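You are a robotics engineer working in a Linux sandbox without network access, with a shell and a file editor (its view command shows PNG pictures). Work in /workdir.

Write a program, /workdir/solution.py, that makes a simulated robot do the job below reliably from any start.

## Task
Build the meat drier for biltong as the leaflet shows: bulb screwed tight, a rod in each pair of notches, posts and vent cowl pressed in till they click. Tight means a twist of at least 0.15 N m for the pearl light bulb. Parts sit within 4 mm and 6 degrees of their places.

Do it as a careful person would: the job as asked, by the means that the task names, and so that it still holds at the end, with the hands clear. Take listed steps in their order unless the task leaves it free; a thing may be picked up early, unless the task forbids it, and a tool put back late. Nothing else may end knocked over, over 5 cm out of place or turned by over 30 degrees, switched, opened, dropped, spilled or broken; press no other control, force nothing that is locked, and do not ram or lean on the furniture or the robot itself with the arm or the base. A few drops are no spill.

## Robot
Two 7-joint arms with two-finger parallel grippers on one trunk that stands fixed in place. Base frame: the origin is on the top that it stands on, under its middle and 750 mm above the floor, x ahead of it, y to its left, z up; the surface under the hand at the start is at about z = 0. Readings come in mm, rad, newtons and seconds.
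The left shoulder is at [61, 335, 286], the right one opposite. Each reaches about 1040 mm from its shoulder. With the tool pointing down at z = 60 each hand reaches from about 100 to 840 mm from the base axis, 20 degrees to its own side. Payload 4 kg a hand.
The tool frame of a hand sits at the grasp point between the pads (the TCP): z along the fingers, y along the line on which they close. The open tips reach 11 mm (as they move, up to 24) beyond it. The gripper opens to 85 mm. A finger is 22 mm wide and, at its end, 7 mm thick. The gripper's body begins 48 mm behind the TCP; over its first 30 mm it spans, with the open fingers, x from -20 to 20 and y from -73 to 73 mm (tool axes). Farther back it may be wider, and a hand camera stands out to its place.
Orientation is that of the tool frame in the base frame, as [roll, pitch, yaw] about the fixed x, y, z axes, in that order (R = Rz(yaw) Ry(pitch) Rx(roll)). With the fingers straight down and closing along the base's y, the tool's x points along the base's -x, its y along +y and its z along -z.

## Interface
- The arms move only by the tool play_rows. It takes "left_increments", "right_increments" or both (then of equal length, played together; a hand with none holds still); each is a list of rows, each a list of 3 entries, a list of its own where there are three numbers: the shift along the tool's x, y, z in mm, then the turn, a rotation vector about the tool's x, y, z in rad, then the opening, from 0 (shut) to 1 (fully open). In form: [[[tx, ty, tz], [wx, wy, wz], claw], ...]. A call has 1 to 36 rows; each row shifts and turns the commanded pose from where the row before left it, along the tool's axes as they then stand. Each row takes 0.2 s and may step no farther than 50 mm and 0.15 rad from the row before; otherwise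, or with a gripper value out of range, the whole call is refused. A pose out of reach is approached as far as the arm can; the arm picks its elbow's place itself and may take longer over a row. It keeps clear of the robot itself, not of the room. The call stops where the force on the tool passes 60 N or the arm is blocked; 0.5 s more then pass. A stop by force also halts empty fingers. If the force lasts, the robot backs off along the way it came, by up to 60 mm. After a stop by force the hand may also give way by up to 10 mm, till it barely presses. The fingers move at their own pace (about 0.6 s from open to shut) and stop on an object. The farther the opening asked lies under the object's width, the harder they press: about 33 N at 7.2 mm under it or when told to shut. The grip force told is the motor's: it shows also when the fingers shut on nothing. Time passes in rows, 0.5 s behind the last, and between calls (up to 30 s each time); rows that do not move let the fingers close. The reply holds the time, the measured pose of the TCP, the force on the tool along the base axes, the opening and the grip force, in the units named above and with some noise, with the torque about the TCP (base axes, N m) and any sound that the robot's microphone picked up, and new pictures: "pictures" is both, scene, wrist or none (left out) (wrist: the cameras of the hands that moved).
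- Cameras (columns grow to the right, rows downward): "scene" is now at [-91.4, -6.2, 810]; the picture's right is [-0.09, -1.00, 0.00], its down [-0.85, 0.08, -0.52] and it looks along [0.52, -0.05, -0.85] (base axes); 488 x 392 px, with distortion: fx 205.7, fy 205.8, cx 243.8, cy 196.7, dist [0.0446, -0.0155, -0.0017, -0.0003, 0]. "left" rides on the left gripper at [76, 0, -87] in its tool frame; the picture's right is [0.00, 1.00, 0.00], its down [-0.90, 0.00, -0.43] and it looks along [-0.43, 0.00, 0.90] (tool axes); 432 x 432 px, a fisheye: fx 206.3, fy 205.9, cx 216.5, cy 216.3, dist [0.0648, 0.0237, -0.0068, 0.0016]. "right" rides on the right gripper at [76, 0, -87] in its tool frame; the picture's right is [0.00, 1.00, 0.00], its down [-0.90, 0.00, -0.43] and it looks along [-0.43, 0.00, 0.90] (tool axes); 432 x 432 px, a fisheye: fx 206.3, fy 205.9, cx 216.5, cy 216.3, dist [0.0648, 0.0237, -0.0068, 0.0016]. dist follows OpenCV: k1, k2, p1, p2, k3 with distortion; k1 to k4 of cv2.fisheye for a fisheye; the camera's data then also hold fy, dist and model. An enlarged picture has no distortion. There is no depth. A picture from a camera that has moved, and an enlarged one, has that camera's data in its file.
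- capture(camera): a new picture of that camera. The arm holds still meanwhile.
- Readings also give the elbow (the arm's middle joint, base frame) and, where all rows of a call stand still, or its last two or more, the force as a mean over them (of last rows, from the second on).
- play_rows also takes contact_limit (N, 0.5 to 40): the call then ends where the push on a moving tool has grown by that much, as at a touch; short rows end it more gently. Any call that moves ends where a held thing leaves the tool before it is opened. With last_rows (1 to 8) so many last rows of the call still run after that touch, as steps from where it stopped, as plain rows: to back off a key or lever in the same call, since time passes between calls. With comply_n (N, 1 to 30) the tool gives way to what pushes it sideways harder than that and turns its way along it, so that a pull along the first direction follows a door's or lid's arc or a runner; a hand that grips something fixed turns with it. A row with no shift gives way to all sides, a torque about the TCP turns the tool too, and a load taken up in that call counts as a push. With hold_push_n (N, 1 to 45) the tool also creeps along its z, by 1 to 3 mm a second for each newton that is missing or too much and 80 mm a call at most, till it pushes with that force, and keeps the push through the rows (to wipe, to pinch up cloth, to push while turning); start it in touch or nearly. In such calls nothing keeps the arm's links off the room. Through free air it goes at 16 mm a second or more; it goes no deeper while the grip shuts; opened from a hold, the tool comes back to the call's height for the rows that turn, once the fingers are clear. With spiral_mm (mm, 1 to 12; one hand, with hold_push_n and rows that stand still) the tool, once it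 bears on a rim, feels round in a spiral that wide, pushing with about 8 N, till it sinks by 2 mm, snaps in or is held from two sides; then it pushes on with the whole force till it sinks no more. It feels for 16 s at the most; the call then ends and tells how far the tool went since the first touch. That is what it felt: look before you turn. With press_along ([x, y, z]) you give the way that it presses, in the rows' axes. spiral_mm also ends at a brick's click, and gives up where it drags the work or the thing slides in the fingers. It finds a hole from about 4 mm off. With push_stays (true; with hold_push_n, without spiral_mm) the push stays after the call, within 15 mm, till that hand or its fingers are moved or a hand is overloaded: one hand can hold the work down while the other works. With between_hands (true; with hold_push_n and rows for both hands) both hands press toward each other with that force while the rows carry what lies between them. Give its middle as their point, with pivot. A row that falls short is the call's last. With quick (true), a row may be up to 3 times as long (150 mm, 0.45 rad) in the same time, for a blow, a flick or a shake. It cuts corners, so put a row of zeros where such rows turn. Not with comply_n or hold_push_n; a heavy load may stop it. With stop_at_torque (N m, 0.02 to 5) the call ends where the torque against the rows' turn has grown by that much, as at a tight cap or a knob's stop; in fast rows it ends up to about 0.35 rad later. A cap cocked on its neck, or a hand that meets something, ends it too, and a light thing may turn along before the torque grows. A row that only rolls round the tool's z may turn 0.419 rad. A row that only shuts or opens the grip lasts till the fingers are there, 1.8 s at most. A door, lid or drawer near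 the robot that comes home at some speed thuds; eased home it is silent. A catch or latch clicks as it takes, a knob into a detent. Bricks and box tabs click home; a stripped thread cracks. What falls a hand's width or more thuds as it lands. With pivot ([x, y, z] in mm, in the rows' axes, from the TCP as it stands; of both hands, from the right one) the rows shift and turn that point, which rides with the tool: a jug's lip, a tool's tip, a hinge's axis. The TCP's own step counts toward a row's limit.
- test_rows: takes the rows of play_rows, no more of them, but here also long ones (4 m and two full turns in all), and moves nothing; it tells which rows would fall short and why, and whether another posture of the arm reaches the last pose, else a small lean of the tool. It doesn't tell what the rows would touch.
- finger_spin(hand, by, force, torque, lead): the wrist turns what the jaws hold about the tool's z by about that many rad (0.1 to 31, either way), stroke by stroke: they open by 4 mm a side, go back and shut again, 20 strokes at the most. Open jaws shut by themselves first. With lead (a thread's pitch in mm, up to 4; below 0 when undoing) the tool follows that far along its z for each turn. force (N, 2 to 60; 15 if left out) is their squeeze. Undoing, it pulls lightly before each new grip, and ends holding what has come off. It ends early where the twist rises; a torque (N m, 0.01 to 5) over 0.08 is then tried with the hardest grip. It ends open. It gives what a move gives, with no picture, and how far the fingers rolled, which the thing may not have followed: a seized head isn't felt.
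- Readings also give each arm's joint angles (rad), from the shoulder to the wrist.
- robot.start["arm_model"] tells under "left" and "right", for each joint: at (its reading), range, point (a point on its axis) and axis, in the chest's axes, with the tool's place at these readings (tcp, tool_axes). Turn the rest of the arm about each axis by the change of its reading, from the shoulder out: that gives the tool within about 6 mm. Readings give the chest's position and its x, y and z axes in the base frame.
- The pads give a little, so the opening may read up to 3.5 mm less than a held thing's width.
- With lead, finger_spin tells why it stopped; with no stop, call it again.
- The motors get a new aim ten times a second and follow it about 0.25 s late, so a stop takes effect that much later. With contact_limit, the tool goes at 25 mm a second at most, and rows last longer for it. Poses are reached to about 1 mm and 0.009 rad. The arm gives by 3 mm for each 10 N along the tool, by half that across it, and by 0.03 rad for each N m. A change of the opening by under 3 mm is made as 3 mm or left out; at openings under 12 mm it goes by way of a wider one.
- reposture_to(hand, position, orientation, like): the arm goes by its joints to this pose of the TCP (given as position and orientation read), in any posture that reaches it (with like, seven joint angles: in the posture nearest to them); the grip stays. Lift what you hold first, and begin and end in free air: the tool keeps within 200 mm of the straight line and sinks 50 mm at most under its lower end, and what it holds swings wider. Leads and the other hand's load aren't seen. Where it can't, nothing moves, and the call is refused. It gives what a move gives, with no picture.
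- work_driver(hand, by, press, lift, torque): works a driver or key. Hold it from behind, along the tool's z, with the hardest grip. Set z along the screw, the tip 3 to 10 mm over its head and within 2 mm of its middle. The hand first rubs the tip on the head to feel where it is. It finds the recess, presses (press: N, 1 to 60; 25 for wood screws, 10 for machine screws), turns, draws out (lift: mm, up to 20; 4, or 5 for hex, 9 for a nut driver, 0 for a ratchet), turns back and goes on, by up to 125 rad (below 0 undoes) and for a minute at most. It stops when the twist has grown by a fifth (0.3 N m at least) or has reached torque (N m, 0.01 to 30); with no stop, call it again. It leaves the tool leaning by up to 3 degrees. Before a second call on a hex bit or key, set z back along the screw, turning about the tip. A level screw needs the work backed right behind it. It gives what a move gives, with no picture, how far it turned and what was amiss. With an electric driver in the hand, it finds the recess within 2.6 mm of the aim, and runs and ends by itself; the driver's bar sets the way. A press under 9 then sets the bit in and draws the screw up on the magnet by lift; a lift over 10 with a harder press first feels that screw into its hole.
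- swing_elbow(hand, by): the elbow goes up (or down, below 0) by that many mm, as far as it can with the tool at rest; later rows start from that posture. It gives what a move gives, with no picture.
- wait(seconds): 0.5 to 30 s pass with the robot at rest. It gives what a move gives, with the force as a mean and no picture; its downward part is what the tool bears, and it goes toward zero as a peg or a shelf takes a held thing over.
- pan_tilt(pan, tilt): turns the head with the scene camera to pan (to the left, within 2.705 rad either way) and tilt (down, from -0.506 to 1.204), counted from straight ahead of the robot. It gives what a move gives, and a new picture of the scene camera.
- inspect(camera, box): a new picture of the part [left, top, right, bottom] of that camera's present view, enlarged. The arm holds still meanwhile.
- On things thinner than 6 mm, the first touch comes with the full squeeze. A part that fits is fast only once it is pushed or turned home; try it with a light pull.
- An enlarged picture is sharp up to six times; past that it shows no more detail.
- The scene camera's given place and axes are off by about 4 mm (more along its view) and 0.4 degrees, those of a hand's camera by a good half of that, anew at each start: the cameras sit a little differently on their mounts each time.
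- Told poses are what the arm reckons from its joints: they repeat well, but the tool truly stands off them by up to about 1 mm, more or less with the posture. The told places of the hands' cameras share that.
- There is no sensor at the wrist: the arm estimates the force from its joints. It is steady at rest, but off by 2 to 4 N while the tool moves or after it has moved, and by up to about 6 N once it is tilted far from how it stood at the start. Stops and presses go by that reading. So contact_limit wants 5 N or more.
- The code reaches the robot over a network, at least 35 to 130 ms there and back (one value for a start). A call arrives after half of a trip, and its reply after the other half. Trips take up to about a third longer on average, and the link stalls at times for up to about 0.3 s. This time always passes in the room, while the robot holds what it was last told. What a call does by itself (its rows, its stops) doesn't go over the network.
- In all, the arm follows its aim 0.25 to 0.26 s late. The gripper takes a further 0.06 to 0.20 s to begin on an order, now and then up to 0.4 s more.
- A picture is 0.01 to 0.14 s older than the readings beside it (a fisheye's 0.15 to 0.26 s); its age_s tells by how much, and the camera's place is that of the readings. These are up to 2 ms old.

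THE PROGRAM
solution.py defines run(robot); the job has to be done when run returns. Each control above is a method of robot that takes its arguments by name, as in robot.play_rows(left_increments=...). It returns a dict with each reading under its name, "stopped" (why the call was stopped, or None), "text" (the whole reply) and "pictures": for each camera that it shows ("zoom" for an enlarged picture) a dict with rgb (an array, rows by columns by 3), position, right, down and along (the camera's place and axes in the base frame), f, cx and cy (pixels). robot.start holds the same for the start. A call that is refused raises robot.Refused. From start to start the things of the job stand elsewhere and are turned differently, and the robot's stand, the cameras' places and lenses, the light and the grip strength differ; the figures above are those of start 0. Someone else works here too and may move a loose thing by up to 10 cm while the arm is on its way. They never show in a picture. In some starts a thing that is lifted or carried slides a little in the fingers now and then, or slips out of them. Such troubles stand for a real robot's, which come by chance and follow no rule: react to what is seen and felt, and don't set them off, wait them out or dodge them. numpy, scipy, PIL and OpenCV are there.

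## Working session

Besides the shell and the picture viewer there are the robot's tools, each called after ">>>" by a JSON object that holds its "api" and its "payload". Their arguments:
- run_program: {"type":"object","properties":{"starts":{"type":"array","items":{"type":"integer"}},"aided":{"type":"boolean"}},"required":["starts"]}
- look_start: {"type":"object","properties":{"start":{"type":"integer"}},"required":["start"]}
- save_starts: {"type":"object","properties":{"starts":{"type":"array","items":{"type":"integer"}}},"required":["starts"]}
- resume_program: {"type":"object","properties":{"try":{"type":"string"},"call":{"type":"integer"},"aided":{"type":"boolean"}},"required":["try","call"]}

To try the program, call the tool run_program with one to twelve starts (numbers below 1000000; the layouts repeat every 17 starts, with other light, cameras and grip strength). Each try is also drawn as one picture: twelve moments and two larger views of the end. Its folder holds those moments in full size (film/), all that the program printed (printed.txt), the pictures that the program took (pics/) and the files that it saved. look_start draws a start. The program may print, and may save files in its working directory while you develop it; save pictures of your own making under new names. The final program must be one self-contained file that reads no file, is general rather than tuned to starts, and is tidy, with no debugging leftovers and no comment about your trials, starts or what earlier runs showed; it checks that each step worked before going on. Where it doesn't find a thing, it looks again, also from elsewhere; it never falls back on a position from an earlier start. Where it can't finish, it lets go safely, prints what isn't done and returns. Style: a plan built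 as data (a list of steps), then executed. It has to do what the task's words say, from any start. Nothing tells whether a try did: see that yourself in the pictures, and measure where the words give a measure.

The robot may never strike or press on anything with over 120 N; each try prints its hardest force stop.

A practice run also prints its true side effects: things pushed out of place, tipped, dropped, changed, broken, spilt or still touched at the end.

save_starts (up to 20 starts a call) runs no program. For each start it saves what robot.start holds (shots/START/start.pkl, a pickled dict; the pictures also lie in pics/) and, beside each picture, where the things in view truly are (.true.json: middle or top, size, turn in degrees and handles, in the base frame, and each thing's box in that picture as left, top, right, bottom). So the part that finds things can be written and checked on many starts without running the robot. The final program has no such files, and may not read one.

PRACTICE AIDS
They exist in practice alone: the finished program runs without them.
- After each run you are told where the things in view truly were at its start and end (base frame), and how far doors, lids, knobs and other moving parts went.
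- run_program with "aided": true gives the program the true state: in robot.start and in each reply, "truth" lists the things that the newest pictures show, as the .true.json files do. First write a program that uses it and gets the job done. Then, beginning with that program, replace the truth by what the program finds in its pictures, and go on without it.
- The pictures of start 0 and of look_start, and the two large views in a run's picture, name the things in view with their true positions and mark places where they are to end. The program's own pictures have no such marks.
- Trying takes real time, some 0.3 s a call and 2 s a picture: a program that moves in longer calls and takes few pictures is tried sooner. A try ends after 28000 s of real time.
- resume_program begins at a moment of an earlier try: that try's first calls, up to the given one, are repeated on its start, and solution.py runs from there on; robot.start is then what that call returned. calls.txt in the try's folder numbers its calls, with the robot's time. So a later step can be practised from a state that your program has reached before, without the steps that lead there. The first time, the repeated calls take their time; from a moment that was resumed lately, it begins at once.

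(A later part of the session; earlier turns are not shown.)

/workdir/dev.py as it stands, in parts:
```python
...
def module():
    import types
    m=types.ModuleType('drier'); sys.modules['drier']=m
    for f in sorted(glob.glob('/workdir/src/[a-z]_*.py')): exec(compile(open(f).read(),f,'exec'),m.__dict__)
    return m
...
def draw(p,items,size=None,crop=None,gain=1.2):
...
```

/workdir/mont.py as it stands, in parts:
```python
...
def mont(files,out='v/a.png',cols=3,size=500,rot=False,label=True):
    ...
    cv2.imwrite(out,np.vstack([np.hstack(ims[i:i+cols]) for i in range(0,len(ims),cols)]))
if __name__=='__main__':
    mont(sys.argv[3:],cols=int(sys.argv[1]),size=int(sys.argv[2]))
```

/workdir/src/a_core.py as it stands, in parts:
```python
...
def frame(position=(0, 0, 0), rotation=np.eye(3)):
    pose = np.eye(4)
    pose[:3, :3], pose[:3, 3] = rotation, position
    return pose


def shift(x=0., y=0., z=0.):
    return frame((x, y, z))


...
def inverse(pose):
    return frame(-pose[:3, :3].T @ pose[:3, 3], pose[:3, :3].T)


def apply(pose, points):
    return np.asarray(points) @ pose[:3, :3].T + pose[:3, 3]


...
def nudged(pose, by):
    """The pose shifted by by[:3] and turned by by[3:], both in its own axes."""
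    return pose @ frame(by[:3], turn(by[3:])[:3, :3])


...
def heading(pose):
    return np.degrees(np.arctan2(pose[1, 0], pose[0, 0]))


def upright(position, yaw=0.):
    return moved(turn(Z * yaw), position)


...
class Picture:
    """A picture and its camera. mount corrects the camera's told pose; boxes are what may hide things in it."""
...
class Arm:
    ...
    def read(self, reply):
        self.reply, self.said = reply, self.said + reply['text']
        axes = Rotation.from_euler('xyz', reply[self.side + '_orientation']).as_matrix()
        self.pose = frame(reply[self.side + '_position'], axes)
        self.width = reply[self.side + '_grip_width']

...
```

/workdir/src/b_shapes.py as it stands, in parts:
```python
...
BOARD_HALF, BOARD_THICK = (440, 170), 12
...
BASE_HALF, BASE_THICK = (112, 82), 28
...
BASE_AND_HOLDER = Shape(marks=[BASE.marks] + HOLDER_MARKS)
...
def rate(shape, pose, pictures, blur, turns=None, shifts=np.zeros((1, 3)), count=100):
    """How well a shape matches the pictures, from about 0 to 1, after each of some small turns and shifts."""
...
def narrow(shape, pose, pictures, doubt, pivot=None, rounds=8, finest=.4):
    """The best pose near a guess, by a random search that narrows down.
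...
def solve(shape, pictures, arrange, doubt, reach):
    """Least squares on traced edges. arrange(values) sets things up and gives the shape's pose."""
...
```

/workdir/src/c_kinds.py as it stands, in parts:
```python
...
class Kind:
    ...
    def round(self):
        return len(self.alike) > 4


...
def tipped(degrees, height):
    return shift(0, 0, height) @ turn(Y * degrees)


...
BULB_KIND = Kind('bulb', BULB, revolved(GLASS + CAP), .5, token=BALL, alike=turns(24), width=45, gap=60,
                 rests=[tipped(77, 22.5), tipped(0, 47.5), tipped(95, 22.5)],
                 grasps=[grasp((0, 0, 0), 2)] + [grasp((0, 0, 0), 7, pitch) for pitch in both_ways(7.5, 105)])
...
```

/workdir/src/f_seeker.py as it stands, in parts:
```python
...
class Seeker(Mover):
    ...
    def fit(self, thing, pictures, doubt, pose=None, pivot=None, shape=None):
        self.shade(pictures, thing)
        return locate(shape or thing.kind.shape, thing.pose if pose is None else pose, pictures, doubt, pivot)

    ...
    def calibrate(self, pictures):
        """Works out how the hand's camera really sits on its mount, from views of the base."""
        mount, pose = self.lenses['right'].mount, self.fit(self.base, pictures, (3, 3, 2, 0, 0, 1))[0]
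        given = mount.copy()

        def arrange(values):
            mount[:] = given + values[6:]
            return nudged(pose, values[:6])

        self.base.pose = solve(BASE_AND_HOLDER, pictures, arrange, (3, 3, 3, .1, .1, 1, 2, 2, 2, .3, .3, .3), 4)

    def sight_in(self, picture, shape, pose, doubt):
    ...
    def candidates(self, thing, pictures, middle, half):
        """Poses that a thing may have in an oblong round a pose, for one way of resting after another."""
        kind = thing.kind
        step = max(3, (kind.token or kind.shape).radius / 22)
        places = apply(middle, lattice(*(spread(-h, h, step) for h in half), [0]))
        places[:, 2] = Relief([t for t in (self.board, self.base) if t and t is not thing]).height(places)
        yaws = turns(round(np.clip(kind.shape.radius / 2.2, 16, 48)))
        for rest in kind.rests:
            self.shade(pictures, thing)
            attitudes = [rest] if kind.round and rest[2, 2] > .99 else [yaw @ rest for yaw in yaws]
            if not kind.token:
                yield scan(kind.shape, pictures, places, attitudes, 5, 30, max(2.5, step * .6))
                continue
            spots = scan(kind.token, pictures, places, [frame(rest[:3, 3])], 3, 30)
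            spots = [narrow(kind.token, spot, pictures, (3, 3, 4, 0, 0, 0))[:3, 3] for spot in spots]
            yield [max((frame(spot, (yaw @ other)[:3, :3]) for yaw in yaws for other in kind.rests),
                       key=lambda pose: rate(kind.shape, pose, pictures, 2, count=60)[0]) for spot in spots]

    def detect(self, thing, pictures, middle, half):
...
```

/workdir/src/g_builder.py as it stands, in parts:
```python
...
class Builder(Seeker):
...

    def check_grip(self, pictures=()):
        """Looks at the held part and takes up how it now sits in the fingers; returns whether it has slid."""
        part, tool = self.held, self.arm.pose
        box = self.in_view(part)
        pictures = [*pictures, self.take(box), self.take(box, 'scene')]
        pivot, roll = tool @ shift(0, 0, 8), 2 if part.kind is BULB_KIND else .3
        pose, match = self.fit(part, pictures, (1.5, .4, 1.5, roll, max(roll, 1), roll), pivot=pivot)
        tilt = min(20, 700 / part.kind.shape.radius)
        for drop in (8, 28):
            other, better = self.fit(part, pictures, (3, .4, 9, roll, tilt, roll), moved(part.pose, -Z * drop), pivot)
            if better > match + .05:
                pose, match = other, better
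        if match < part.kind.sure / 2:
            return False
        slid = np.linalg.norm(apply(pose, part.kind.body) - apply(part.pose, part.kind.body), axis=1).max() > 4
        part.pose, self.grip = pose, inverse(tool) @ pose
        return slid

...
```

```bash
                    return
                if self.check_grip():
                    break
        raise Trouble(f'the {part.kind.name} keeps sliding in the fingers')

    def bring(self, step, seat):
        """Takes the held part to above its seat. A panel goes up outside the frame, leaning towards it."""
        part, above = self.held, moved(seat, Z * step.entry)
        if np.linalg.norm(offset(part.kind, part.pose, seat)[0][:2]) < 8:
            self.move(moved(self.arm.aim, Z * (above[2, 3] - part.pose[2, 3])), step=15)
        elif step.outside is None:
            self.carry(above)
        else:
            outside = self.base.pose[:3, :3] @ step.outside
            self.carry(moved(seat, 35 * outside + 10 * Z))
            self.check_grip()
            leaning = frame(seat[:3, 3] + 35 * outside, (turn(np.cross(outside, Z) * 5) @ seat)[:3, :3])
            for height in (10, step.entry + 5):
                self.move(moved(leaning, Z * height) @ inverse(self.grip), step=25, rest=1)
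            if self.check_grip():
                self.move(moved(leaning, Z * height) @ inverse(self.grip), step=25)
            self.move(above @ inverse(self.grip), step=25, rest=1)

    def locate_base(self, guide, pictures):
        """Refines the base's pose by a shape in its frame, and with it those of the parts that are built in."""
        pose, match = self.fit(self.base, pictures, (2, 2, .5, 0, 0, .8), shape=guide)
        if match > .3:
            change = pose @ inverse(self.base.pose)
            for thing in self.things:
                if thing is self.base or thing.seat is not None:
                    thing.pose = change @ thing.pose
        return match > .3

    def line_up(self, step, same):
        """Holds the part right above its seat, as the cameras show both."""
        part = self.held
        body = part.kind.body
        lowest = body[apply(step.seat @ same, body)[:, 2] < apply(step.seat @ same, body)[:, 2].min() + 6]
        eye = apply(self.arm.pose, self.hand_camera[:3, 3])
        nearest = min(apply(part.pose, lowest), key=lambda point: np.linalg.norm(point - eye))
        pictures = [self.take(nearest + corners([-16] * 3, [16] * 3))]
        if step.guide:
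            box = apply(self.base.pose, step.guide.marks[:, 0])
            pictures.append(self.take(box))
            self.locate_base(step.guide, pictures)
            scene = self.take(np.vstack([box, self.in_view(part)]), 'scene')
            self.sight_in(scene, step.guide, self.base.pose, .4)
            pictures.append(scene)
        self.check_grip(pictures)
        above = moved(self.base.pose @ step.seat @ same, Z * step.entry)
        self.place_tool(above @ inverse(self.grip), apply(self.grip, lowest.mean(0)))

    def height(self, step):
        """How far the held part is above its seat."""
        return offset(step.kind, self.held.pose, self.base.pose @ step.seat)[0][2]

    def insert(self, step, same):
        """Lowers the held part into its seat by feel."""
        for _ in range(3):
            self.line_up(step, same)
            for end, pace, limit in ((step.entry - 25, 3, 7), (12, 8, 15), (-4, 3, 9)):
                way = self.height(step) - max(end, -4)
                if way > 0 and self.move(moved(self.arm.aim, -Z * way), step=pace, contact_limit=limit):
                    break
            if self.height(step) < step.rise + 2:
                return
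            self.move(moved(self.arm.aim, Z * (step.entry - self.height(step))), step=10, rest=1)
        raise Trouble(f'the {step.kind.name} does not go in')

    def press(self, step):
        self.move(rest=9, hold_push_n=25)
        return 'snap' in self.arm.said or 'click' in self.arm.said

    def screw(self, step):
        part, self.held = self.held, None
        for _ in range(3):
            self.arm.call('finger_spin', by=20, force=15, torque=.25, lead=3.6)
            if self.arm.reply['stopped'] or 'torque asked for' in self.arm.reply['text']:
                break
        self.held, part.pose = part, self.arm.pose @ self.grip
        return 'torque asked for' in self.arm.reply['text']

    def release(self):
        part, self.held = self.held, None
        self.move(opening=part.kind.gap, rest=1)
        self.move(self.arm.aim @ shift(0, 0, -self.way_in(part.kind, inverse(self.grip))), step=20)

    def set_down(self):
        """Puts the held part down on what is under it."""
        way = self.relief().gap(apply(self.held.pose, self.held.kind.body), 2)
        self.move(moved(self.arm.aim, -Z * (way + 4)), step=4, contact_limit=7)
        self.release()

    def handle(self, step, part):
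        """Takes a part from where it is to its seat and makes it fast if the grasp allows; returns whether it is."""
        kind, seat, relief = part.kind, self.base.pose @ step.seat, self.relief(part)
        miss, tilt = offset(kind, part.pose, seat)
        resting = step.fasten and np.linalg.norm(miss[:2]) < 5 and tilt < 12 and miss[2] < step.rise + 3
        holds = kind.grasps[:1] if resting else kind.grasps
        if resting:
            part.pose = moved(seat, Z * miss[2] + miss * (1, 1, 0))
        setting = self.grasp_costs(part, seat, holds, relief, step.entry)
        cost, index, first, last = self.choose(self.grasp_costs(part, part.pose, holds, relief, 25), setting)
        if cost == np.inf:
            raise Trouble(f'the hand has no room at the {kind.name}')
        part.pose = part.pose @ kind.alike[first]
        self.pick(part, holds[index])
        self.arm.said = ''
        if not resting:
            self.bring(step, seat @ kind.alike[last])
            self.insert(step, kind.alike[last])
        fast = not step.fasten or (angle(self.arm.pose[:3, 2], -Z) < 4 and getattr(self, step.fasten)(step))
        self.release()
        return fast

    def build(self, step):
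        """Does one step, over again where it goes wrong, until the part is seen in its seat."""
        part = next(thing for thing in self.things if thing.kind is step.kind and thing.seat is None)
        fast = not step.fasten
        for _ in range(9):
            try:
                if not self.confirm(part):
                    self.seek(part)
                if np.linalg.norm((part.middle - self.base.middle)[:2]) < 130:
                    self.locate_base(step.guide or BASE, self.pictures)
                miss, tilt = offset(part.kind, part.pose, self.base.pose @ step.seat)
                if fast and np.linalg.norm(miss) < 3 and tilt < 4:
                    part.seat = step.seat
                    return
                fast = not step.fasten
                fast = self.handle(step, part)
            except Trouble as trouble:
                print(f'{step.words}: {trouble}')
                self.recover()
        raise Lost(f'the {part.kind.name} could not be built in')

    def recover(self):
        """Lets go of what is held and lifts the hand."""
        if self.held:
            self.set_down()
        self.move(moved(self.arm.aim, Z * 30), rest=1)
E
cat > src/h_plan.py <<'E'
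# ---------------------------------------------------------------- the plan

PLAN = [
    Step('screw in the bulb', BULB_KIND, shift(0, 0, 55.5), 25, BASE, 'screw', 8),
    Step('set the guard over the bulb', GUARD_KIND, shift(), 84, BASE),
    *(Step(f'press in post {number}', POST_KIND, shift(x, y, -HOLE_DEPTH), HOLE_DEPTH + 5, BASE, 'press', 8)
      for number, (x, y) in enumerate(HOLES, 1)),
    *(Step(f'slide in end panel {number}', END_KIND, upright(90 * side, 90), 205, FRAME, outside=side)
      for number, side in enumerate((X, -X), 1)),
    *(Step(f'slide in clear pane {number}', PANE_KIND, frame(60 * side), 205, FRAME, outside=side)
      for number, side in enumerate((Y, -Y), 1)),
    *(Step(f'lay rod {number} in its notches', ROD_KIND, shift(0, y) @ tipped(90, PANEL_HEIGHT - NOTCH_DEPTH + 4), 30,
           FRAME) for number, y in enumerate(NOTCHES, 1)),
    Step('set the lid on the posts', LID_KIND, shift(0, 0, 191.5), 15, None),
    Step('press in the vent cowl', COWL_KIND, shift(0, 0, 214.5), 16, TOP, 'press', 8),
]


def run(robot):
    builder, steps = Builder(robot), list(PLAN)
    try:
        builder.get_ready()
        builder.find_all()
        while steps:
            builder.build(steps[0])
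            print(f'Done: {steps.pop(0).words}')
    except (Trouble, Lost, robot.Refused) as problem:
        print(f'Stopped, because {problem}. Not done: {"; ".join(step.words for step in steps)}')
E
python3 - <<'E'
s=open('/workdir/src/a_core.py').read()
s=s.replace('''the step is tried anew from what is seen."""
''','''the step is tried anew from what is seen."""


class Lost(Exception):
    """The job can't go on."""
''')
open('/workdir/src/a_core.py','w').write(s)
s=open('/workdir/src/b_shapes.py').read()
s=s.replace('''FRAME = Shape(''','''BASE_AND_HOLDER = Shape(marks=[BASE.marks] + HOLDER_MARKS)
FRAME = Shape(''')
s=s.replace('''COWL = Shape(''','''TOP = Shape(marks=[LID.marks + np.array([[1], [1], [0]]) * Z * LID_LEVEL])
COWL = Shape(''')
s=s.replace("NOTCHES = (","LID_LEVEL = 191.5\nNOTCHES = (")
open('/workdir/src/b_shapes.py','w').write(s)
s=open('/workdir/src/c_kinds.py').read()
s=s.replace('''

def levelled(''','''
# What the board's stands, racks and cradles are made to hold, in the board's frame.
STOCK = ([(POST_KIND, shift(*place)) for place in STANDS] + [(END_KIND, upright((*place, 0), 90)) for place in END_RACKS]
         + [(PANE_KIND, upright((*place, 0), 90)) for place in PANE_RACKS]
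         + [(ROD_KIND, shift(*place) @ tipped(90, 16)) for place in CRADLES])


def levelled(''')
open('/workdir/src/c_kinds.py','w').write(s)
s=open('/workdir/src/h_plan.py').read()
s=s.replace("shift(0, 0, 191.5)","shift(0, 0, LID_LEVEL)").replace("shift(0, 0, 214.5)","shift(0, 0, LID_LEVEL + 23)")
open('/workdir/src/h_plan.py','w').write(s)
E
cat > hooks.py <<'E'

# ======== development hooks
import sys as _sys, time as _time, pickle as _pickle, os as _os, traceback as _tb
np.set_printoptions(precision=1, suppress=True, linewidth=200)
_OPT = dict(%OPT%)
_S = dict(calls=0, pics=0, truth={}, t=0, depth=0, t0=_time.time())
_log = None
def _say(*a):
    print(f"{_S['calls']:4d} {_S['t']:6.1f}", ' ' * _S['depth'], *a, file=_log)
_B = upright((484.7, -94.9, 0), 135)
def _uv(p): return apply(inverse(_B), p)
def _pose(p): return f"{_uv(p[:3,3])} z{np.round(inverse(_B)[:3,:3]@p[:3,2],2).tolist()} h{heading(p)-135:.1f}"
_NAMES = {'bulb':'pearl light bulb','guard':'bulb guard','post':'corner post','end panel':'end panel','pane':'clear side pane','rod':'hanging rod','lid':'drier lid','cowl':'vent cowl','base':'drier base'}
def _err(kind, pose):
    T = _S['truth'].get(_NAMES.get(kind.name))
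    if not T: return ''
    c = apply(pose, (kind.body.min(0) + kind.body.max(0)) / 2)
    t = min(T, key=lambda t: np.linalg.norm(c - t['centre']))
    return f"ERR{inverse(_B)[:3,:3]@(c - t['centre'])} tilt{t.get('tilt')}"
class _Robot:
    def __init__(s, r): s.r = r; s.start = r.start; s.Refused = r.Refused
    def __getattr__(s, n):
        def f(**k):
            r = getattr(s.r, n)(**k); _S['calls'] += 1; _S['t'] = r.get('t', _S['t'])
            if r.get('truth'):
                T = {}
                for t in r['truth']: T.setdefault(t['name'], []).append(t)
                _S['truth'].update(T)
            if n not in ('capture', 'inspect'):
                text = r['text']; heard = [l for l in text.split('\n') if 'heard' in l or 'rolled' in l or 'strokes' in l or 'short' in l]
                opts = {a: b for a, b in k.items() if 'increments' not in a and a not in ('hand','position','orientation','like')}
                rows = len(k.get('right_increments', []))
                if _OPT.get('moves', 1) or r['stopped'] or heard:
                    _say('.', n[:4], rows, opts or '', _uv(r['right_position']), 'w%.1f' % r['right_grip_width'], 'F', np.round(r['right_wrist_force']).astype(int).tolist(), r['stopped'] or '', *heard)
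            return r
        return f
def _wrap(cls, name, show=lambda s, r, *a, **k: '', before=None):
    old = getattr(cls, name)
    def new(s, *a, **k):
        if before: _say('>', name, before(s, *a, **k))
        _S['depth'] += 1; t = _time.process_time()
        try: r = old(s, *a, **k)
        finally: _S['depth'] -= 1
        x = show(s, r, *a, **k)
        if x is not None: _say('<', name, x, '(%.0fs)' % (_time.process_time() - t))
        return r
    setattr(cls, name, new)
def _taken(s, r, *a, **k):
    _S['pics'] += 1; r.number = _S['pics']
    if _OPT.get('keep', 1):
        d = dict(r.data); d['rgb'] = cv2.imencode('.jpg', d['rgb'], [cv2.IMWRITE_JPEG_QUALITY, 95])[1]
        _pickle.dump(dict(data=d, mount=r.mount.copy(), boxes=r.arm_boxes, tool=s.arm.pose, truth=_S['truth'], things=[(t.kind.name, t.pose) for t in s.things]), open(f'k{r.number:03d}.pkl', 'wb'))
_wrap(Seeker, 'take', _taken)
def _fitted(s, r, thing, pictures, doubt, pose=None, pivot=None, shape=None):
    sn = next(n for n, v in globals().items() if v is (shape or thing.kind.shape))
    _pickle.dump(dict(call=_S['calls'], shape=sn, kind=thing.kind.name, guess=thing.pose if pose is None else pose, pose=r[0], q=r[1], doubt=doubt, pivot=pivot, pics=[p.number for p in pictures], mounts=[p.mount.copy() for p in pictures]), open('fits.pkl', 'ab'))
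    _S['fits'] = _S.get('fits', 0) + 1
    return f"#{_S['fits']-1} {sn} q{r[1]:.2f} {_pose(r[0])} {_err(thing.kind, r[0])}"
_wrap(Seeker, 'fit', _fitted)
_wrap(Seeker, 'calibrate', lambda s, r, *a: f"{np.round(s.lenses['right'].mount,2).tolist()} {_pose(s.base.pose)}")
_wrap(Seeker, 'sight_in', lambda s, r, *a: f"{np.round(s.lenses['scene'].mount,2).tolist()}")
_wrap(Seeker, 'detect', lambda s, r, t, *a: f"{t.kind.name} {r} {_pose(t.pose)} {_err(t.kind, t.pose)}")
_wrap(Seeker, 'seek', before=lambda s, t: t.kind.name)
_wrap(Builder, 'choose', lambda s, r, *a: str(np.round(r, 1).tolist()))
_wrap(Builder, 'check_grip', lambda s, r, *a: f"{'SLID' if r else ''} grip {s.grip[:3,3]} {turn_of(s.grip @ s.held.kind.grasps[0])}")
_wrap(Builder, 'insert', lambda s, r, step, *a: f"height {s.height(step):.1f}", lambda s, *a: '')
_wrap(Builder, 'press', lambda s, r, step: f"{r} height {s.height(step):.1f}")
_wrap(Builder, 'screw', lambda s, r, step: f"{r} height {s.height(step):.1f}")
for _n in ('pick', 'bring', 'release', 'recover'): _wrap(Builder, _n, lambda *a, **k: None, lambda *a, **k: '')
def _state(s):
    return dict(things=[(t.kind.name, t.pose, t.seat) for t in s.things], mounts={c: l.mount for c, l in s.lenses.items()}, hand_camera=s.hand_camera, lenses={c: l.data for c, l in s.lenses.items()}, aim=s.arm.aim, opening=s.arm.opening, start=s.robot.start, calls=_S['calls'])
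def _begin(s, step):
    n = [p is step for p in PLAN].index(True)
    _pickle.dump(dict(_state(s), step=n), open(f'state{n:02d}.pkl', 'wb'))
    return f"==================== {n} {step.words} real {_time.time()-_S['t0']:.0f}s"
def _built(s, r, step):
    p = [t for t in s.things if t.seat is step.seat][0]; m, t = offset(p.kind, p.pose, s.base.pose @ step.seat)
    return f"DONE {step.words} miss {m} tilt {t:.1f}"
_wrap(Builder, 'build', _built, _begin)
_run = run
def run(robot):
    global _log, print, PLAN
    _log = open('log.txt', 'w', buffering=1)
    robot = _Robot(robot)
    import builtins
    def print(*a, file=None):
        builtins.print(*a, file=_log)
        if file is None and not str(a[0]).startswith('Done'): builtins.print(*a)
    try:
        if _OPT.get('resume'):
            st = _pickle.load(open(_OPT['resume'], 'rb')); now = robot.start; robot.start = st['start']; _S['calls'] = st['calls']
            def ready(s):
                kinds = {k.name: k for k in globals().values() if isinstance(k, Kind)}
                s.things = [Thing(kinds[n], p, seat) for n, p, seat in st['things']]
                s.board, s.base = s.things[:2]; s.unseen = 0
                for c in s.lenses: s.lenses[c].mount[:] = st['mounts'][c]
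                s.arm.read(robot.wait(seconds=.5)); s.arm.aim = s.arm.pose; s.arm.opening = st['opening']
            Builder.get_ready = ready; Builder.find_all = lambda s: None
            old = Builder.build
            Builder.build = lambda s, step: old(s, step) if [p is step for p in PLAN].index(True) >= st['step'] else None
        if _OPT.get('until') is not None: PLAN = PLAN[:_OPT['until']]
        _run(robot)
    except Exception:
        print(_tb.format_exc())
    print(f"real {_time.time()-_S['t0']:.0f}s cpu {_time.process_time():.0f}s calls {_S['calls']} pics {_S['pics']}")
E
cat > mk.py <<'E'
import sys,dev
s=dev.build()
if len(sys.argv)>1 and sys.argv[1]=='final': pass
else: s+=open('/workdir/hooks.py').read().replace('%OPT%',','.join(sys.argv[1:]))
open('/workdir/solution.py','w').write(s)
compile(s,'solution.py','exec'); print(len(s.split('\n')),'lines')
E
python3 mk.py until=2; python3 -c "import solution"; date
```

```text
1516 lines
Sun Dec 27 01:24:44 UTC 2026
```

>>> {"api": "run_program", "payload": {"starts": [2], "aided": true}}

```text
start 2: the program ran to its end; ended at 163 s after 99 calls; force stops 0; side effects: none; picture: runs/018_start2/film.png
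truly, at the start (base frame, mm): bulb guard middle [598.0, -371.0, 59.0], turned 135.0 degrees; end panel middle [285.0, 19.0, 111.0], turned 135.0 degrees; clear side pane middle [203.0, 101.0, 111.0], turned 135.0 degrees; end panel middle [246.0, 58.0, 111.0], turned 135.0 degrees; clear side pane middle [161.0, 143.0, 111.0], turned 135.0 degrees; hanging rod middle [527.0, -52.0, 28.0], turned 135.0 degrees; hanging rod middle [557.0, -22.0, 28.0], turned 135.0 degrees; hanging rod middle [587.0, 7.0, 28.0], turned 135.0 degrees; drier lid middle [741.0, -201.0, 29.0], turned 122.0 degrees; pearl light bulb middle [541.0, -279.0, 32.0], turned -64.0 degrees; corner post middle [410.0, 156.0, 121.0], turned 135.0 degrees; corner post middle [370.0, 195.0, 121.0], turned 135.0 degrees; corner post middle [331.0, 235.0, 121.0], turned 135.0 degrees; corner post middle [291.0, 274.0, 121.0], turned 135.0 degrees; vent cowl middle [687.0, -403.0, 28.0], turned -109.0 degrees; meat drier leaflet middle [457.0, -479.0, 133.0], turned 132.0 degrees
truly, at the end (base frame, mm): bulb guard middle [598.0, -371.0, 59.0], turned 135.0 degrees; end panel middle [285.0, 19.0, 111.0], turned 135.0 degrees; clear side pane middle [203.0, 101.0, 111.0], turned 135.0 degrees; end panel middle [246.0, 58.0, 111.0], turned 135.0 degrees; clear side pane middle [161.0, 143.0, 111.0], turned 135.0 degrees; hanging rod middle [527.0, -52.0, 28.0], turned 135.0 degrees; hanging rod middle [557.0, -22.0, 28.0], turned 135.0 degrees; hanging rod middle [587.0, 7.0, 28.0], turned 135.0 degrees; drier lid middle [741.0, -201.0, 29.0], turned 122.0 degrees; pearl light bulb middle [444.0, -150.0, 84.0], turned -15.0 degrees; corner post middle [410.0, 156.0, 121.0], turned 135.0 degrees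; corner post middle [370.0, 195.0, 121.0], turned 135.0 degrees; corner post middle [331.0, 235.0, 121.0], turned 135.0 degrees; corner post middle [291.0, 274.0, 121.0], turned 135.0 degrees; vent cowl middle [687.0, -403.0, 28.0], turned -109.0 degrees; drier base middle [438.0, -141.0, 40.0], turned 135.0 degrees
screw in the bulb: the hand has no room at the bulb
solution.py:164: RuntimeWarning: divide by zero encountered in log2
  level = max(0, round(2 * np.log2(blur / .7)))
Traceback (most recent call last):
  File "solution.py", line 1512, in run
    _run(robot)
    ~~~~^^^^^^^
  File "solution.py", line 1407, in run
    builder.build(steps[0])
    ~~~~~~~~~~~~~^^^^^^^^^^
  File "solution.py", line 1452, in new
    try: r = old(s, *a, **k)
             ~~~^^^^^^^^^^^^
  File "solution.py", line 1362, in build
    self.seek(part)
    ~~~~~~~~~^^^^^^
  File "solution.py", line 1452, in new
    try: r = old(s, *a, **k)
             ~~~^^^^^^^^^^^^
  File "solution.py", line 1066, in seek
    if self.detect(thing, pictures, frame(near), (radius, radius)) and self.confirm(thing):
       ~~~~~~~~~~~^^^^^^^^^^^^^^^^^^^^^^^^^^^^^^^^^^^^^^^^^^^^^^^^
  File "solution.py", line 1452, in new
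    try: r = old(s, *a, **k)
             ~~~^^^^^^^^^^^^
  File "solution.py", line 1034, in detect
    for guesses in self.candidates(thing, pictures, middle, half):
                   ~~~~~~~~~~~~~~~^^^^^^^^^^^^^^^^^^^^^^^^^^^^^^^
  File "solution.py", line 1025, in candidates
    spots = scan(kind.token, pictures, places, [frame(rest[:3, 3])], 3, 30)
  File "solution.py", line 603, in scan
    scores[inside, index] = rate(shape, pose, near, blur, shifts=places[inside] - middle, count=50)
                            ~~~~^^^^^^^^^^^^^^^^^^^^^^^^^^^^^^^^^^^^^^^^^^^^^^^^^^^^^^^^^^^^^^^^^^^
  File "solution.py", line 489, in rate
    edges = picture.edges(blur * picture.scale(apply(pose, points.mean(0))))
  File "solution.py", line 164, in edges
    level = max(0, round(2 * np.log2(blur / .7)))
                   ~~~~~^^^^^^^^^^^^^^^^^^^^^^^^
OverflowError: cannot convert float infinity to integer

real 119s cpu 54s calls 99 pics 50
```

```bash
cd /workdir; wc -l src/*; cut -c1-190 runs/018_start2/log.txt | grep -v "^ *[0-9]* *[0-9.]* *\. play" | grep -v "< fit #[0-9]* \(LID\|GUARD\|COWL\|RING\|LEAF\)" | head -90
```

```text
  279 src/a_core.py
  350 src/b_shapes.py
  118 src/c_kinds.py
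  103 src/d_relief.py
   49 src/e_mover.py
  215 src/f_seeker.py
  254 src/g_builder.py
   28 src/h_plan.py
 1396 total
   3    6.5  . repo 0  [-46.  220.2 390. ] w85.3 F [1, 0, 1] 
   4   12.5  . repo 0  [-63.9 155.4 400. ] w85.3 F [0, 2, 1] 
  27   29.7  < fit #0 BOARD q0.56 [-3.  -1.9 12. ] z[0.0, -0.0, 1.0] h-0.0  (0s)
  27   29.7   < fit #1 BASE q0.90 [-3.2 65.1 37.6] z[0.0, -0.0, 1.0] h-180.0 ERR[-3.6 -0.5 11.6] tilt0 (0s)
  27   29.7   < fit #2 BASE q0.05 [-147.2   90.1   19.7] z[0.0, -0.0, 1.0] h9.6 ERR[-147.6   24.5   -6.3] tilt0 (0s)
  27   29.7   < fit #3 BASE q0.07 [-289.6  108.6   65.5] z[0.0, 0.0, 1.0] h-282.8 ERR[-290.    42.9   39.5] tilt0 (0s)
  27   29.7  < detect base True [-3.2 65.1 37.6] z[0.0, -0.0, 1.0] h-180.0 ERR[-3.6 -0.5 11.6] tilt0 (4s)
  35   52.5   < fit #4 BASE q0.72 [-3.2 65.1 37.2] z[0.0, -0.0, 1.0] h-180.0 ERR[-3.6 -0.5 11.2] tilt0 (0s)
  35   52.5  < calibrate [0.7, 4.24, -2.58, -0.09, -0.02, 0.0] [ 0.2 65.7 42. ] z[0.0, 0.0, 1.0] h-180.0 (1s)
  35   52.5  < fit #5 BOARD q0.63 [ 1.2  0.6 12. ] z[0.0, -0.0, 1.0] h-0.0  (0s)
  35   52.5  < detect leaflet True [-253.   268.8    3.8] z[0.0, 0.0, 1.0] h-3.1  (19s)
  35   52.5  < detect lid True [-254.8 -106.4   14.2] z[-0.01, -0.0, 1.0] h-13.3 ERR[ 1.2 -0.3  1.7] tilt0 (3s)
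  35   52.5  < detect guard True [-274.3  115.2   13. ] z[0.0, 0.0, 1.0] h-129.1 ERR[1.1 0.1 1. ] tilt0 (2s)
  35   52.5  < detect cowl True [-363.4   75.6   10.5] z[0.11, -0.06, 0.99] h-29.3 ERR[-0.8 -0.2 -2.1] tilt0 (2s)
  35   52.5   < fit #24 BULB q0.79 [-159.    90.6   27.8] z[0.06, -0.19, 0.98] h-229.9 ERR[ 10.3   2.6 -16.4] tilt76 (0s)
  35   52.5   < fit #25 BULB q0.68 [-0.8 62.6 61.1] z[-0.02, 0.04, 1.0] h0.0 ERR[169.4 -28.4  16.6] tilt76 (0s)
  35   52.5   < fit #26 BULB q0.55 [-278.4  112.6   99.8] z[-0.07, -0.25, 0.97] h-9.2 ERR[-107.5   25.3   55.7] tilt76 (0s)
  35   52.5  < detect bulb True [-159.    90.6   27.8] z[0.06, -0.19, 0.98] h-72.0 ERR[ 10.3   2.6 -16.4] tilt76 (4s)
  35   52.5  < detect ring True [-184.3  125.3   15.8] z[0.0, 0.0, 1.0] h-272.1  (2s)
  35   52.5  < fit #30 POST q0.50 [ 230.3 -123.1   10.3] z[0.0, -0.01, 1.0] h-0.0 ERR[ 0.6  0.1 -1.7] tilt0 (0s)
  35   52.5  < fit #31 POST q0.50 [ 285.9 -124.6   15.5] z[0.01, 0.0, 1.0] h-0.4 ERR[ 0.4 -0.3  3.5] tilt0 (0s)
  35   52.5  < fit #32 POST q0.52 [ 341.7 -127.1   13.6] z[0.0, 0.01, 1.0] h-0.7 ERR[ 0.2 -1.2  1.6] tilt0 (0s)
  35   52.5  < fit #33 POST q0.44 [ 399.3 -127.2   13.3] z[-0.0, 0.01, 1.0] h-0.6 ERR[ 1.2 -2.   1.3] tilt0 (0s)
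  35   52.5  < fit #34 END_PANEL q0.59 [224.7  60.7  16.7] z[-0.02, -0.0, 1.0] h-270.0 ERR[ 0.6 -0.2  4.7] tilt2 (0s)
  35   52.5  < fit #35 END_PANEL q0.64 [279.9  60.2  14.1] z[-0.03, -0.0, 1.0] h-270.0 ERR[ 0.5 -0.5  2.1] tilt2 (0s)
  35   52.5  < fit #36 PANE q0.53 [339.9  60.6  12.9] z[-0.02, -0.0, 1.0] h-270.0 ERR[-0.2 -0.1  0.9] tilt2 (0s)
  35   52.5  < fit #37 PANE q0.64 [399.7  60.6  11.6] z[-0.01, -0.01, 1.0] h-269.9 ERR[ 2.  -1.  -0.4] tilt2 (0s)
  35   52.5  < fit #38 ROD q0.59 [  0.6 -60.   30.9] z[1.0, 0.0, 0.0] h-15.1 ERR[0.2 0.2 2.9] tilt15 (0s)
  35   52.5  < fit #39 ROD q0.59 [   0.3 -102.3   29.4] z[1.0, -0.0, -0.0] h-92.1 ERR[-0.1  0.4  1.4] tilt15 (0s)
  35   52.5  < fit #40 ROD q0.62 [   0.5 -144.1   30.1] z[1.0, 0.0, 0.0] h-310.0 ERR[0.7 0.3 2.1] tilt15 (0s)
  35   52.5  < fit #41 POST q0.11 [-234.8  127.7    9.7] z[0.03, 0.0, 1.0] h-176.1 ERR[-461.8  252.6   -2.4] tilt0 (0s)
  35   52.5  < fit #42 POST q0.10 [-295.9  129.5   13.1] z[0.1, -0.09, 0.99] h-179.1 ERR[-515.1  244.7    0.2] tilt0 (0s)
  35   52.5  < fit #43 POST q0.11 [-348.4  117.9   12.9] z[0.04, 0.08, 1.0] h-180.5 ERR[-574.6  251.     0.5] tilt0 (0s)
  35   52.5  < fit #44 POST q0.03 [-395.8  117.8   14. ] z[-0.11, 0.05, 0.99] h-174.5 ERR[-638.4  247.3    1.2] tilt0 (0s)
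  35   52.5  < fit #45 END_PANEL q0.00 [-207.5  -34.9   16.9] z[-0.19, 0.47, 0.86] h-100.2 ERR[-447.8  -49.4   -8.5] tilt2 (0s)
  35   52.5  < fit #46 END_PANEL q0.01 [-289.1  -71.1   11.2] z[0.13, 0.06, 0.99] h-87.6 ERR[-498.2 -125.7   -1.8] tilt2 (0s)
  35   52.5  < fit #47 PANE q0.02 [-330.2  -32.1   13.8] z[-0.04, -0.11, 0.99] h-94.5 ERR[-672.  -104.2    1.1] tilt2 (0s)
  35   52.5  < fit #48 PANE q0.22 [-401.6  -60.2   12.6] z[0.04, 0.01, 1.0] h-89.7 ERR[-735.3 -120.3    0.5] tilt2 (0s)
  35   52.5  < fit #49 ROD q0.00 [ 1.2 61.6 28. ] z[-1.0, 0.0, 0.0] h-180.0 ERR[  0.8 121.9   0. ] tilt15 (0s)
  35   52.5  < fit #50 ROD q0.00 [  1.2 103.6  28. ] z[-1.0, 0.0, 0.0] h-180.0 ERR[  0.8 163.9   0. ] tilt15 (0s)
  35   52.5  < fit #51 ROD q0.00 [  1.2 145.6  28. ] z[-1.0, 0.0, 0.0] h-180.0 ERR[  0.8 205.9   0. ] tilt15 (0s)
  39   91.1   < fit #52 BASE q0.89 [ 0.1 65.7 41.5] z[0.0, 0.0, 1.0] h-180.0 ERR[-0.3  0.1 15.5] tilt0 (0s)
  39   91.1  < calibrate [0.64, 3.06, -4.38, -0.33, -0.03, 0.02] [ 0.3 65.6 42.6] z[0.0, 0.0, 1.0] h-180.0 (1s)
  39   91.1  > build ==================== 0 screw in the bulb real 75s
  43   95.5   < fit #53 BULB q0.63 [-156.4   88.2   34.9] z[-0.01, -0.12, 0.99] h-65.6 ERR[13.8 -0.7 -9.5] tilt76 (0s)
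  43   95.5   < choose [1.9, 2.0, 4.0, 10.0] (0s)
  43   95.5   > pick 
  46  100.6    < fit #54 BULB q0.57 [-157.3   88.4   38.3] z[-0.09, 0.0, 1.0] h-35.7 ERR[13.9 -1.9 -6.2] tilt76 (0s)
  52  108.8   > bring 
  55  110.0     < fit #55 BULB q0.34 [-157.6   89.1   71.2] z[0.13, 0.14, 0.98] h-36.5 ERR[10.  -2.3 -6.1] tilt77 (0s)
  55  110.0     < fit #56 BULB q0.16 [-155.1   89.3   50.6] z[0.08, -0.22, 0.97] h-36.9 ERR[ 13.2   2.4 -26.6] tilt77 (0s)
  55  110.0     < fit #57 BULB q0.35 [-112.8   66.1   16.9] z[-0.79, 0.31, 0.53] h-54.6 ERR[ 66.4 -27.4 -54.7] tilt77 (0s)
  55  110.0    < check_grip SLID grip [ 0.8 -0.5  7.3] [13.7 13.3 -0.6] (0s)
  58  112.6     < fit #58 BULB q0.32 [-134.7   76.6  100.7] z[0.13, 0.19, 0.97] h-36.2 ERR[10.3 -4.1 -6.4] tilt77 (0s)
  58  112.6     < fit #59 BULB q0.20 [-122.3   67.9   78.2] z[-0.4, 0.69, 0.6] h-42.9 ERR[ 29.3 -19.1 -24.4] tilt77 (0s)
  58  112.6     < fit #60 BULB q0.18 [-113.1   59.5   68.7] z[-0.36, 0.55, 0.75] h-42.5 ERR[ 38.1 -25.8 -35.7] tilt77 (0s)
  58  112.6    < check_grip  grip [ 0.8 -0.7  7.5] [16.1 11.2 -0.9] (0s)
  61  116.4     < fit #61 BULB q0.31 [-47.7  71.7 129.5] z[0.01, 0.12, 0.99] h-32.0 ERR[11.9 -3.2 -6. ] tilt70 (0s)
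  61  116.4     < fit #62 BULB q0.17 [-26.1  66.6 104. ] z[-0.74, 0.67, -0.04] h-143.8 ERR[ 42.9 -15.2 -18.5] tilt70 (0s)
  61  116.4     < fit #63 BULB q0.22 [-25.6  67.7 103.7] z[-0.5, 0.16, 0.85] h-43.7 ERR[ 40.3  -7.8 -29.9] tilt70 (0s)
  61  116.4    < check_grip  grip [-0.2 -0.5  7.9] [19.7 10.   0.2] (0s)
  62  118.9   > insert 
  64  118.9    < fit #64 BASE q0.78 [-1.4 65.4 42.5] z[0.0, 0.0, 1.0] h-180.0 ERR[-1.8 -0.2 16.5] tilt0 (0s)
  65  118.9    < sight_in [3.91, 3.76, 8.02, -0.1, -0.14, 0.18] (0s)
  67  118.9     < fit #65 BULB q0.34 [  0.2  65.5 122.6] z[-0.01, 0.12, 0.99] h-31.0 ERR[10.5 -2.4 -5.8] tilt70 (0s)
  67  118.9     < fit #66 BULB q0.35 [  0.2  65.3 122.4] z[-0.02, 0.12, 0.99] h-33.8 ERR[10.6 -2.6 -6. ] tilt70 (0s)
  67  118.9     < fit #67 BULB q0.27 [ 17.2  62.4 104.2] z[-0.7, 0.38, 0.61] h-41.3 ERR[ 36.   -8.6 -19.4] tilt70 (0s)
  67  118.9    < check_grip  grip [ 1.  -0.8  7.3] [19.2  9.1 -0.9] (1s)
  70  125.2   < insert height -3.9 (1s)
  70  125.2   > release 
  76  131.5   < fit #68 BULB q0.50 [ 1.2 66.5 85.7] z[0.07, -0.08, 0.99] h-22.8 ERR[ 10.5  -0.3 -10.8] tilt80 (0s)
  76  131.5   < fit #69 BASE q0.71 [-0.2 65.4 41.5] z[0.0, 0.0, 1.0] h-179.8 ERR[-0.6 -0.2 15.5] tilt0 (0s)
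  76  131.5   < choose [inf, 0.0, 0.0, 0.0] (0s)
screw in the bulb: the hand has no room at the bulb
  76  131.5   > recover 
  81  136.9   < fit #70 BULB q0.47 [ 0.1 66.5 85.7] z[-0.14, 0.14, 0.98] h-171.4 ERR[ 12.   -3.  -10.6] tilt80 (0s)
  81  136.9   > seek bulb
  87  144.6     < fit #71 BULB q0.56 [ 1.2 66.3 88.3] z[0.11, -0.31, 0.94] h-43.5 ERR[10.1  2.4 -7.5] tilt80 (0s)
  87  144.6     < fit #72 BULB q0.26 [-64.  205.7  19.8] z[-0.42, -0.83, -0.37] h28.6 ERR[-48.6 148.4 -59.5] tilt80 (0s)
  87  144.6     < fit #73 BULB q0.19 [ 47.4 -83.8  14.5] z[0.98, 0.0, 0.21] h-58.8 ERR[  45.4 -151.6  -72.1] tilt80 (0s)
  87  144.6     < fit #74 BULB q0.55 [ 1.1 66.4 88.1] z[0.13, -0.4, 0.91] h-145.6 ERR[ 9.7  3.7 -7.2] tilt80 (0s)
  87  144.6     < fit #75 BULB q0.32 [-62.2 202.7  36.1] z[0.24, -0.58, -0.78] h-264.4 ERR[-54.9 142.1 -38.2] tilt80 (0s)
  87  144.6     < fit #76 BULB q0.19 [-57.8 171.8  69.7] z[0.91, 0.36, -0.21] h-117.6 ERR[-59.   99.5 -11.6] tilt80 (0s)
  87  144.6     < fit #77 BULB q0.56 [ 1.2 66.3 88.3] z[0.11, -0.31, 0.94] h-43.5 ERR[10.1  2.4 -7.5] tilt80 (0s)
  87  144.6     < fit #78 BULB q0.26 [-64.  205.7  19.8] z[-0.42, -0.83, -0.37] h28.6 ERR[-48.6 148.4 -59.5] tilt80 (0s)
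  87  144.6     < fit #79 BULB q0.19 [ 47.4 -83.8  14.5] z[0.98, 0.0, 0.21] h-58.8 ERR[  45.4 -151.6  -72.1] tilt80 (0s)
  87  144.6    < detect bulb True [ 1.2 66.3 88.3] z[0.11, -0.31, 0.94] h-70.7 ERR[10.1  2.4 -7.5] tilt80 (3s)
  91  152.7    < fit #80 BULB q0.39 [ 2.6 66.5 84.8] z[0.26, -0.41, 0.87] h-70.4 ERR[  9.5   3.9 -10.1] tilt80 (0s)
Traceback (most recent call last):
  File "solution.py", line 1512, in run
```

```bash
cd /workdir; python3 - <<'E'
def sub(f,a,b,n=1):
    s=open(f).read(); assert a in s,(f,a); open(f,'w').write(s.replace(a,b) if n==0 else s.replace(a,b,n))
sub('src/a_core.py',"level = max(0, round(2 * np.log2(blur / .7)))","level = round(2 * np.log2(np.clip(blur / .7, 1, 32)))")
sub('src/f_seeker.py','''            spots = [narrow(kind.token, spot, pictures, (3, 3, 4, 0, 0, 0))[:3, 3] for spot in spots]
            yield [max((frame(spot, (yaw @ other)[:3, :3]) for yaw in yaws for other in kind.rests),
                       key=lambda pose: rate(kind.shape, pose, pictures, 2, count=60)[0]) for spot in spots]
''','''            found = [narrow(kind.token, spot, pictures, (3, 3, 3, 0, 0, 0))[:3, 3] for spot in spots]
            yield [max((frame(place, attitude[:3, :3]) for attitude in attitudes),
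                       key=lambda pose: rate(kind.shape, pose, pictures, 2, count=60)[0])
                   for spot, place in zip(spots, found) if abs(place[2] - spot[2, 3]) < 13]
''')
sub('src/f_seeker.py','''        mount, pose = self.lenses['right'].mount, self.fit(self.base, pictures, (3, 3, 2, 0, 0, 1))[0]
        given = mount.copy()

        def arrange(values):
            mount[:] = given + values[6:]
            return nudged(pose, values[:6])

        self.base.pose = solve(BASE_AND_HOLDER, pictures, arrange, (3, 3, 3, .1, .1, 1, 2, 2, 2, .3, .3, .3), 4)
''','''        mount = self.lenses['right'].mount
        pose = upright((*self.base.pose[:2, 3], BOARD_THICK + BASE_THICK), heading(self.base.pose))

        def arrange(values):
            mount[:] = values[6:]
            return nudged(pose, values[:6])

        self.base.pose = solve(BASE_AND_HOLDER, pictures, arrange, (3, 3, .05, .02, .02, 1, 2, 2, 2, .3, .3, .3), 6)
''')
sub('src/c_kinds.py',"rests=[tipped(77, 22.5), tipped(0, 47.5), tipped(95, 22.5)]","rests=[tipped(80, 22.5), tipped(0, 47.5)]")
sub('src/g_builder.py',"            if better > match + .05:","            if better > match + .05 and self.between_pads(inverse(tool) @ other):")
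sub('src/g_builder.py',"    def check_grip(self,",'''    def between_pads(self, grip):
        """Whether the held part would touch both pads if it sat in the fingers like that."""
        x, y, z = apply(grip, self.held.kind.body).T
        y = y[(abs(x) < 12) & (z > -15) & (z < 25)]
        return len(y) > 0 and max(abs(y.max() - self.arm.width / 2), abs(y.min() + self.arm.width / 2)) < 2.5

    def check_grip(self,''')
E
cat > show.py <<'E'
import dev,pickle,sys,mont,cv2,numpy as np
m=dev.module()
def fits(run):
    F=[]
    with open(f'{run}/fits.pkl','rb') as f:
        while True:
            try: F.append(pickle.load(f))
            except EOFError: return F
def load(run,n,mount=None,kind=None,pose=None):
    k=pickle.load(open(f'{run}/k{n:03d}.pkl','rb')); d=k['data']; d['rgb']=cv2.imdecode(d['rgb'],1)
    p=m.Picture(d,k['mount'] if mount is None else mount,k['boxes']); p.tool=k['tool']; p.truth=k['truth']; p.things=k['things']; p.number=n
    if kind:
        K={x.name:x for x in m.__dict__.values() if isinstance(x,m.Kind)}
        own=min((i for i,t in enumerate(p.things) if t[0]==kind),key=lambda i:np.linalg.norm(p.things[i][1][:3,3]-pose[:3,3]),default=-1)
        for i,(nm,ps) in enumerate(p.things):
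            if K[nm].solid and i!=own: e=np.array(K[nm].solid); p.boxes=p.boxes+[(ps@m.shift(*e.mean(0)),(e[1]-e[0])/2)]
    return p
def pics(run,f): return [load(run,n,mo,f['kind'],f['guess']) for n,mo in zip(f['pics'],f['mounts'])]
def folder(r):
    import glob
    return r if '/' in r else sorted(glob.glob(f'/workdir/runs/{r}'+('' if '_' in r else '*')))[0]
if __name__=='__main__':
    run=folder(sys.argv[1]); F=fits(run); ims=[]
    for a in sys.argv[2:]:
        if a[0]=='p': p=load(run,int(a[1:])); ims.append(dev.draw(p,[],450)); cv2.putText(ims[-1],a,(3,14),0,.5,(0,255,255)); continue
        f=F[int(a)]
        for p in pics(run,f)[-5:]:
            ims.append(dev.draw(p,[(getattr(m,f['shape']),f['pose'])],450)); cv2.putText(ims[-1],f"#{a} p{p.number} q{f['q']:.2f}",(3,14),0,.5,(0,255,255))
    mont.mont(ims,cols=min(4,len(ims)),size=450)
E
cat > lg.sh <<'E'
#!/bin/bash
# lg.sh run [from-pattern]: the log without plain moves
f=$(ls -d /workdir/runs/$1*|head -1)/log.txt
sed -n "/${2:-build}/,\$p" $f | grep -v "\. play [0-9]*  \[.*\] $" | sed 's/ (0s)//; s/  */ /g' | cut -c1-170
E
chmod +x lg.sh; python3 mk.py until=2
```

```text
1523 lines
```

>>> {"api": "run_program", "payload": {"starts": [2], "aided": true}}

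```text
start 2: the program ran to its end; ended at 364 s after 190 calls; force stops 0; side effects: none; picture: runs/019_start2/film.png
truly, at the start (base frame, mm): bulb guard middle [598.0, -371.0, 59.0], turned 135.0 degrees; end panel middle [285.0, 19.0, 111.0], turned 135.0 degrees; clear side pane middle [203.0, 101.0, 111.0], turned 135.0 degrees; end panel middle [246.0, 58.0, 111.0], turned 135.0 degrees; clear side pane middle [161.0, 143.0, 111.0], turned 135.0 degrees; hanging rod middle [527.0, -52.0, 28.0], turned 135.0 degrees; hanging rod middle [557.0, -22.0, 28.0], turned 135.0 degrees; hanging rod middle [587.0, 7.0, 28.0], turned 135.0 degrees; drier lid middle [741.0, -201.0, 29.0], turned 122.0 degrees; pearl light bulb middle [541.0, -279.0, 32.0], turned -64.0 degrees; corner post middle [410.0, 156.0, 121.0], turned 135.0 degrees; corner post middle [370.0, 195.0, 121.0], turned 135.0 degrees; corner post middle [331.0, 235.0, 121.0], turned 135.0 degrees; corner post middle [291.0, 274.0, 121.0], turned 135.0 degrees; vent cowl middle [687.0, -403.0, 28.0], turned -109.0 degrees; meat drier leaflet middle [457.0, -479.0, 133.0], turned 132.0 degrees
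truly, at the end (base frame, mm): bulb guard middle [598.0, -371.0, 59.0], turned 135.0 degrees; end panel middle [285.0, 19.0, 111.0], turned 135.0 degrees; clear side pane middle [203.0, 101.0, 111.0], turned 135.0 degrees; end panel middle [246.0, 58.0, 111.0], turned 135.0 degrees; clear side pane middle [161.0, 143.0, 111.0], turned 135.0 degrees; hanging rod middle [528.0, -52.0, 28.0], turned 135.0 degrees; hanging rod middle [557.0, -22.0, 28.0], turned 135.0 degrees; hanging rod middle [587.0, 7.0, 28.0], turned 135.0 degrees; drier lid middle [741.0, -201.0, 29.0], turned 122.0 degrees; pearl light bulb middle [441.0, -142.0, 90.0], turned -80.0 degrees; corner post middle [410.0, 156.0, 121.0], turned 135.0 degrees; corner post middle [370.0, 195.0, 121.0], turned 135.0 degrees; corner post middle [331.0, 235.0, 121.0], turned 135.0 degrees; corner post middle [291.0, 274.0, 121.0], turned 135.0 degrees; vent cowl middle [687.0, -403.0, 28.0], turned -109.0 degrees; drier base middle [442.0, -139.0, 47.0], turned 113.0 degrees
screw in the bulb: the hand has no room at the bulb
screw in the bulb: the hand has no room at the bulb
Stopped, because the bulb could not be built in. Not done: screw in the bulb; set the guard over the bulb
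real 201s cpu 55s calls 190 pics 76
```

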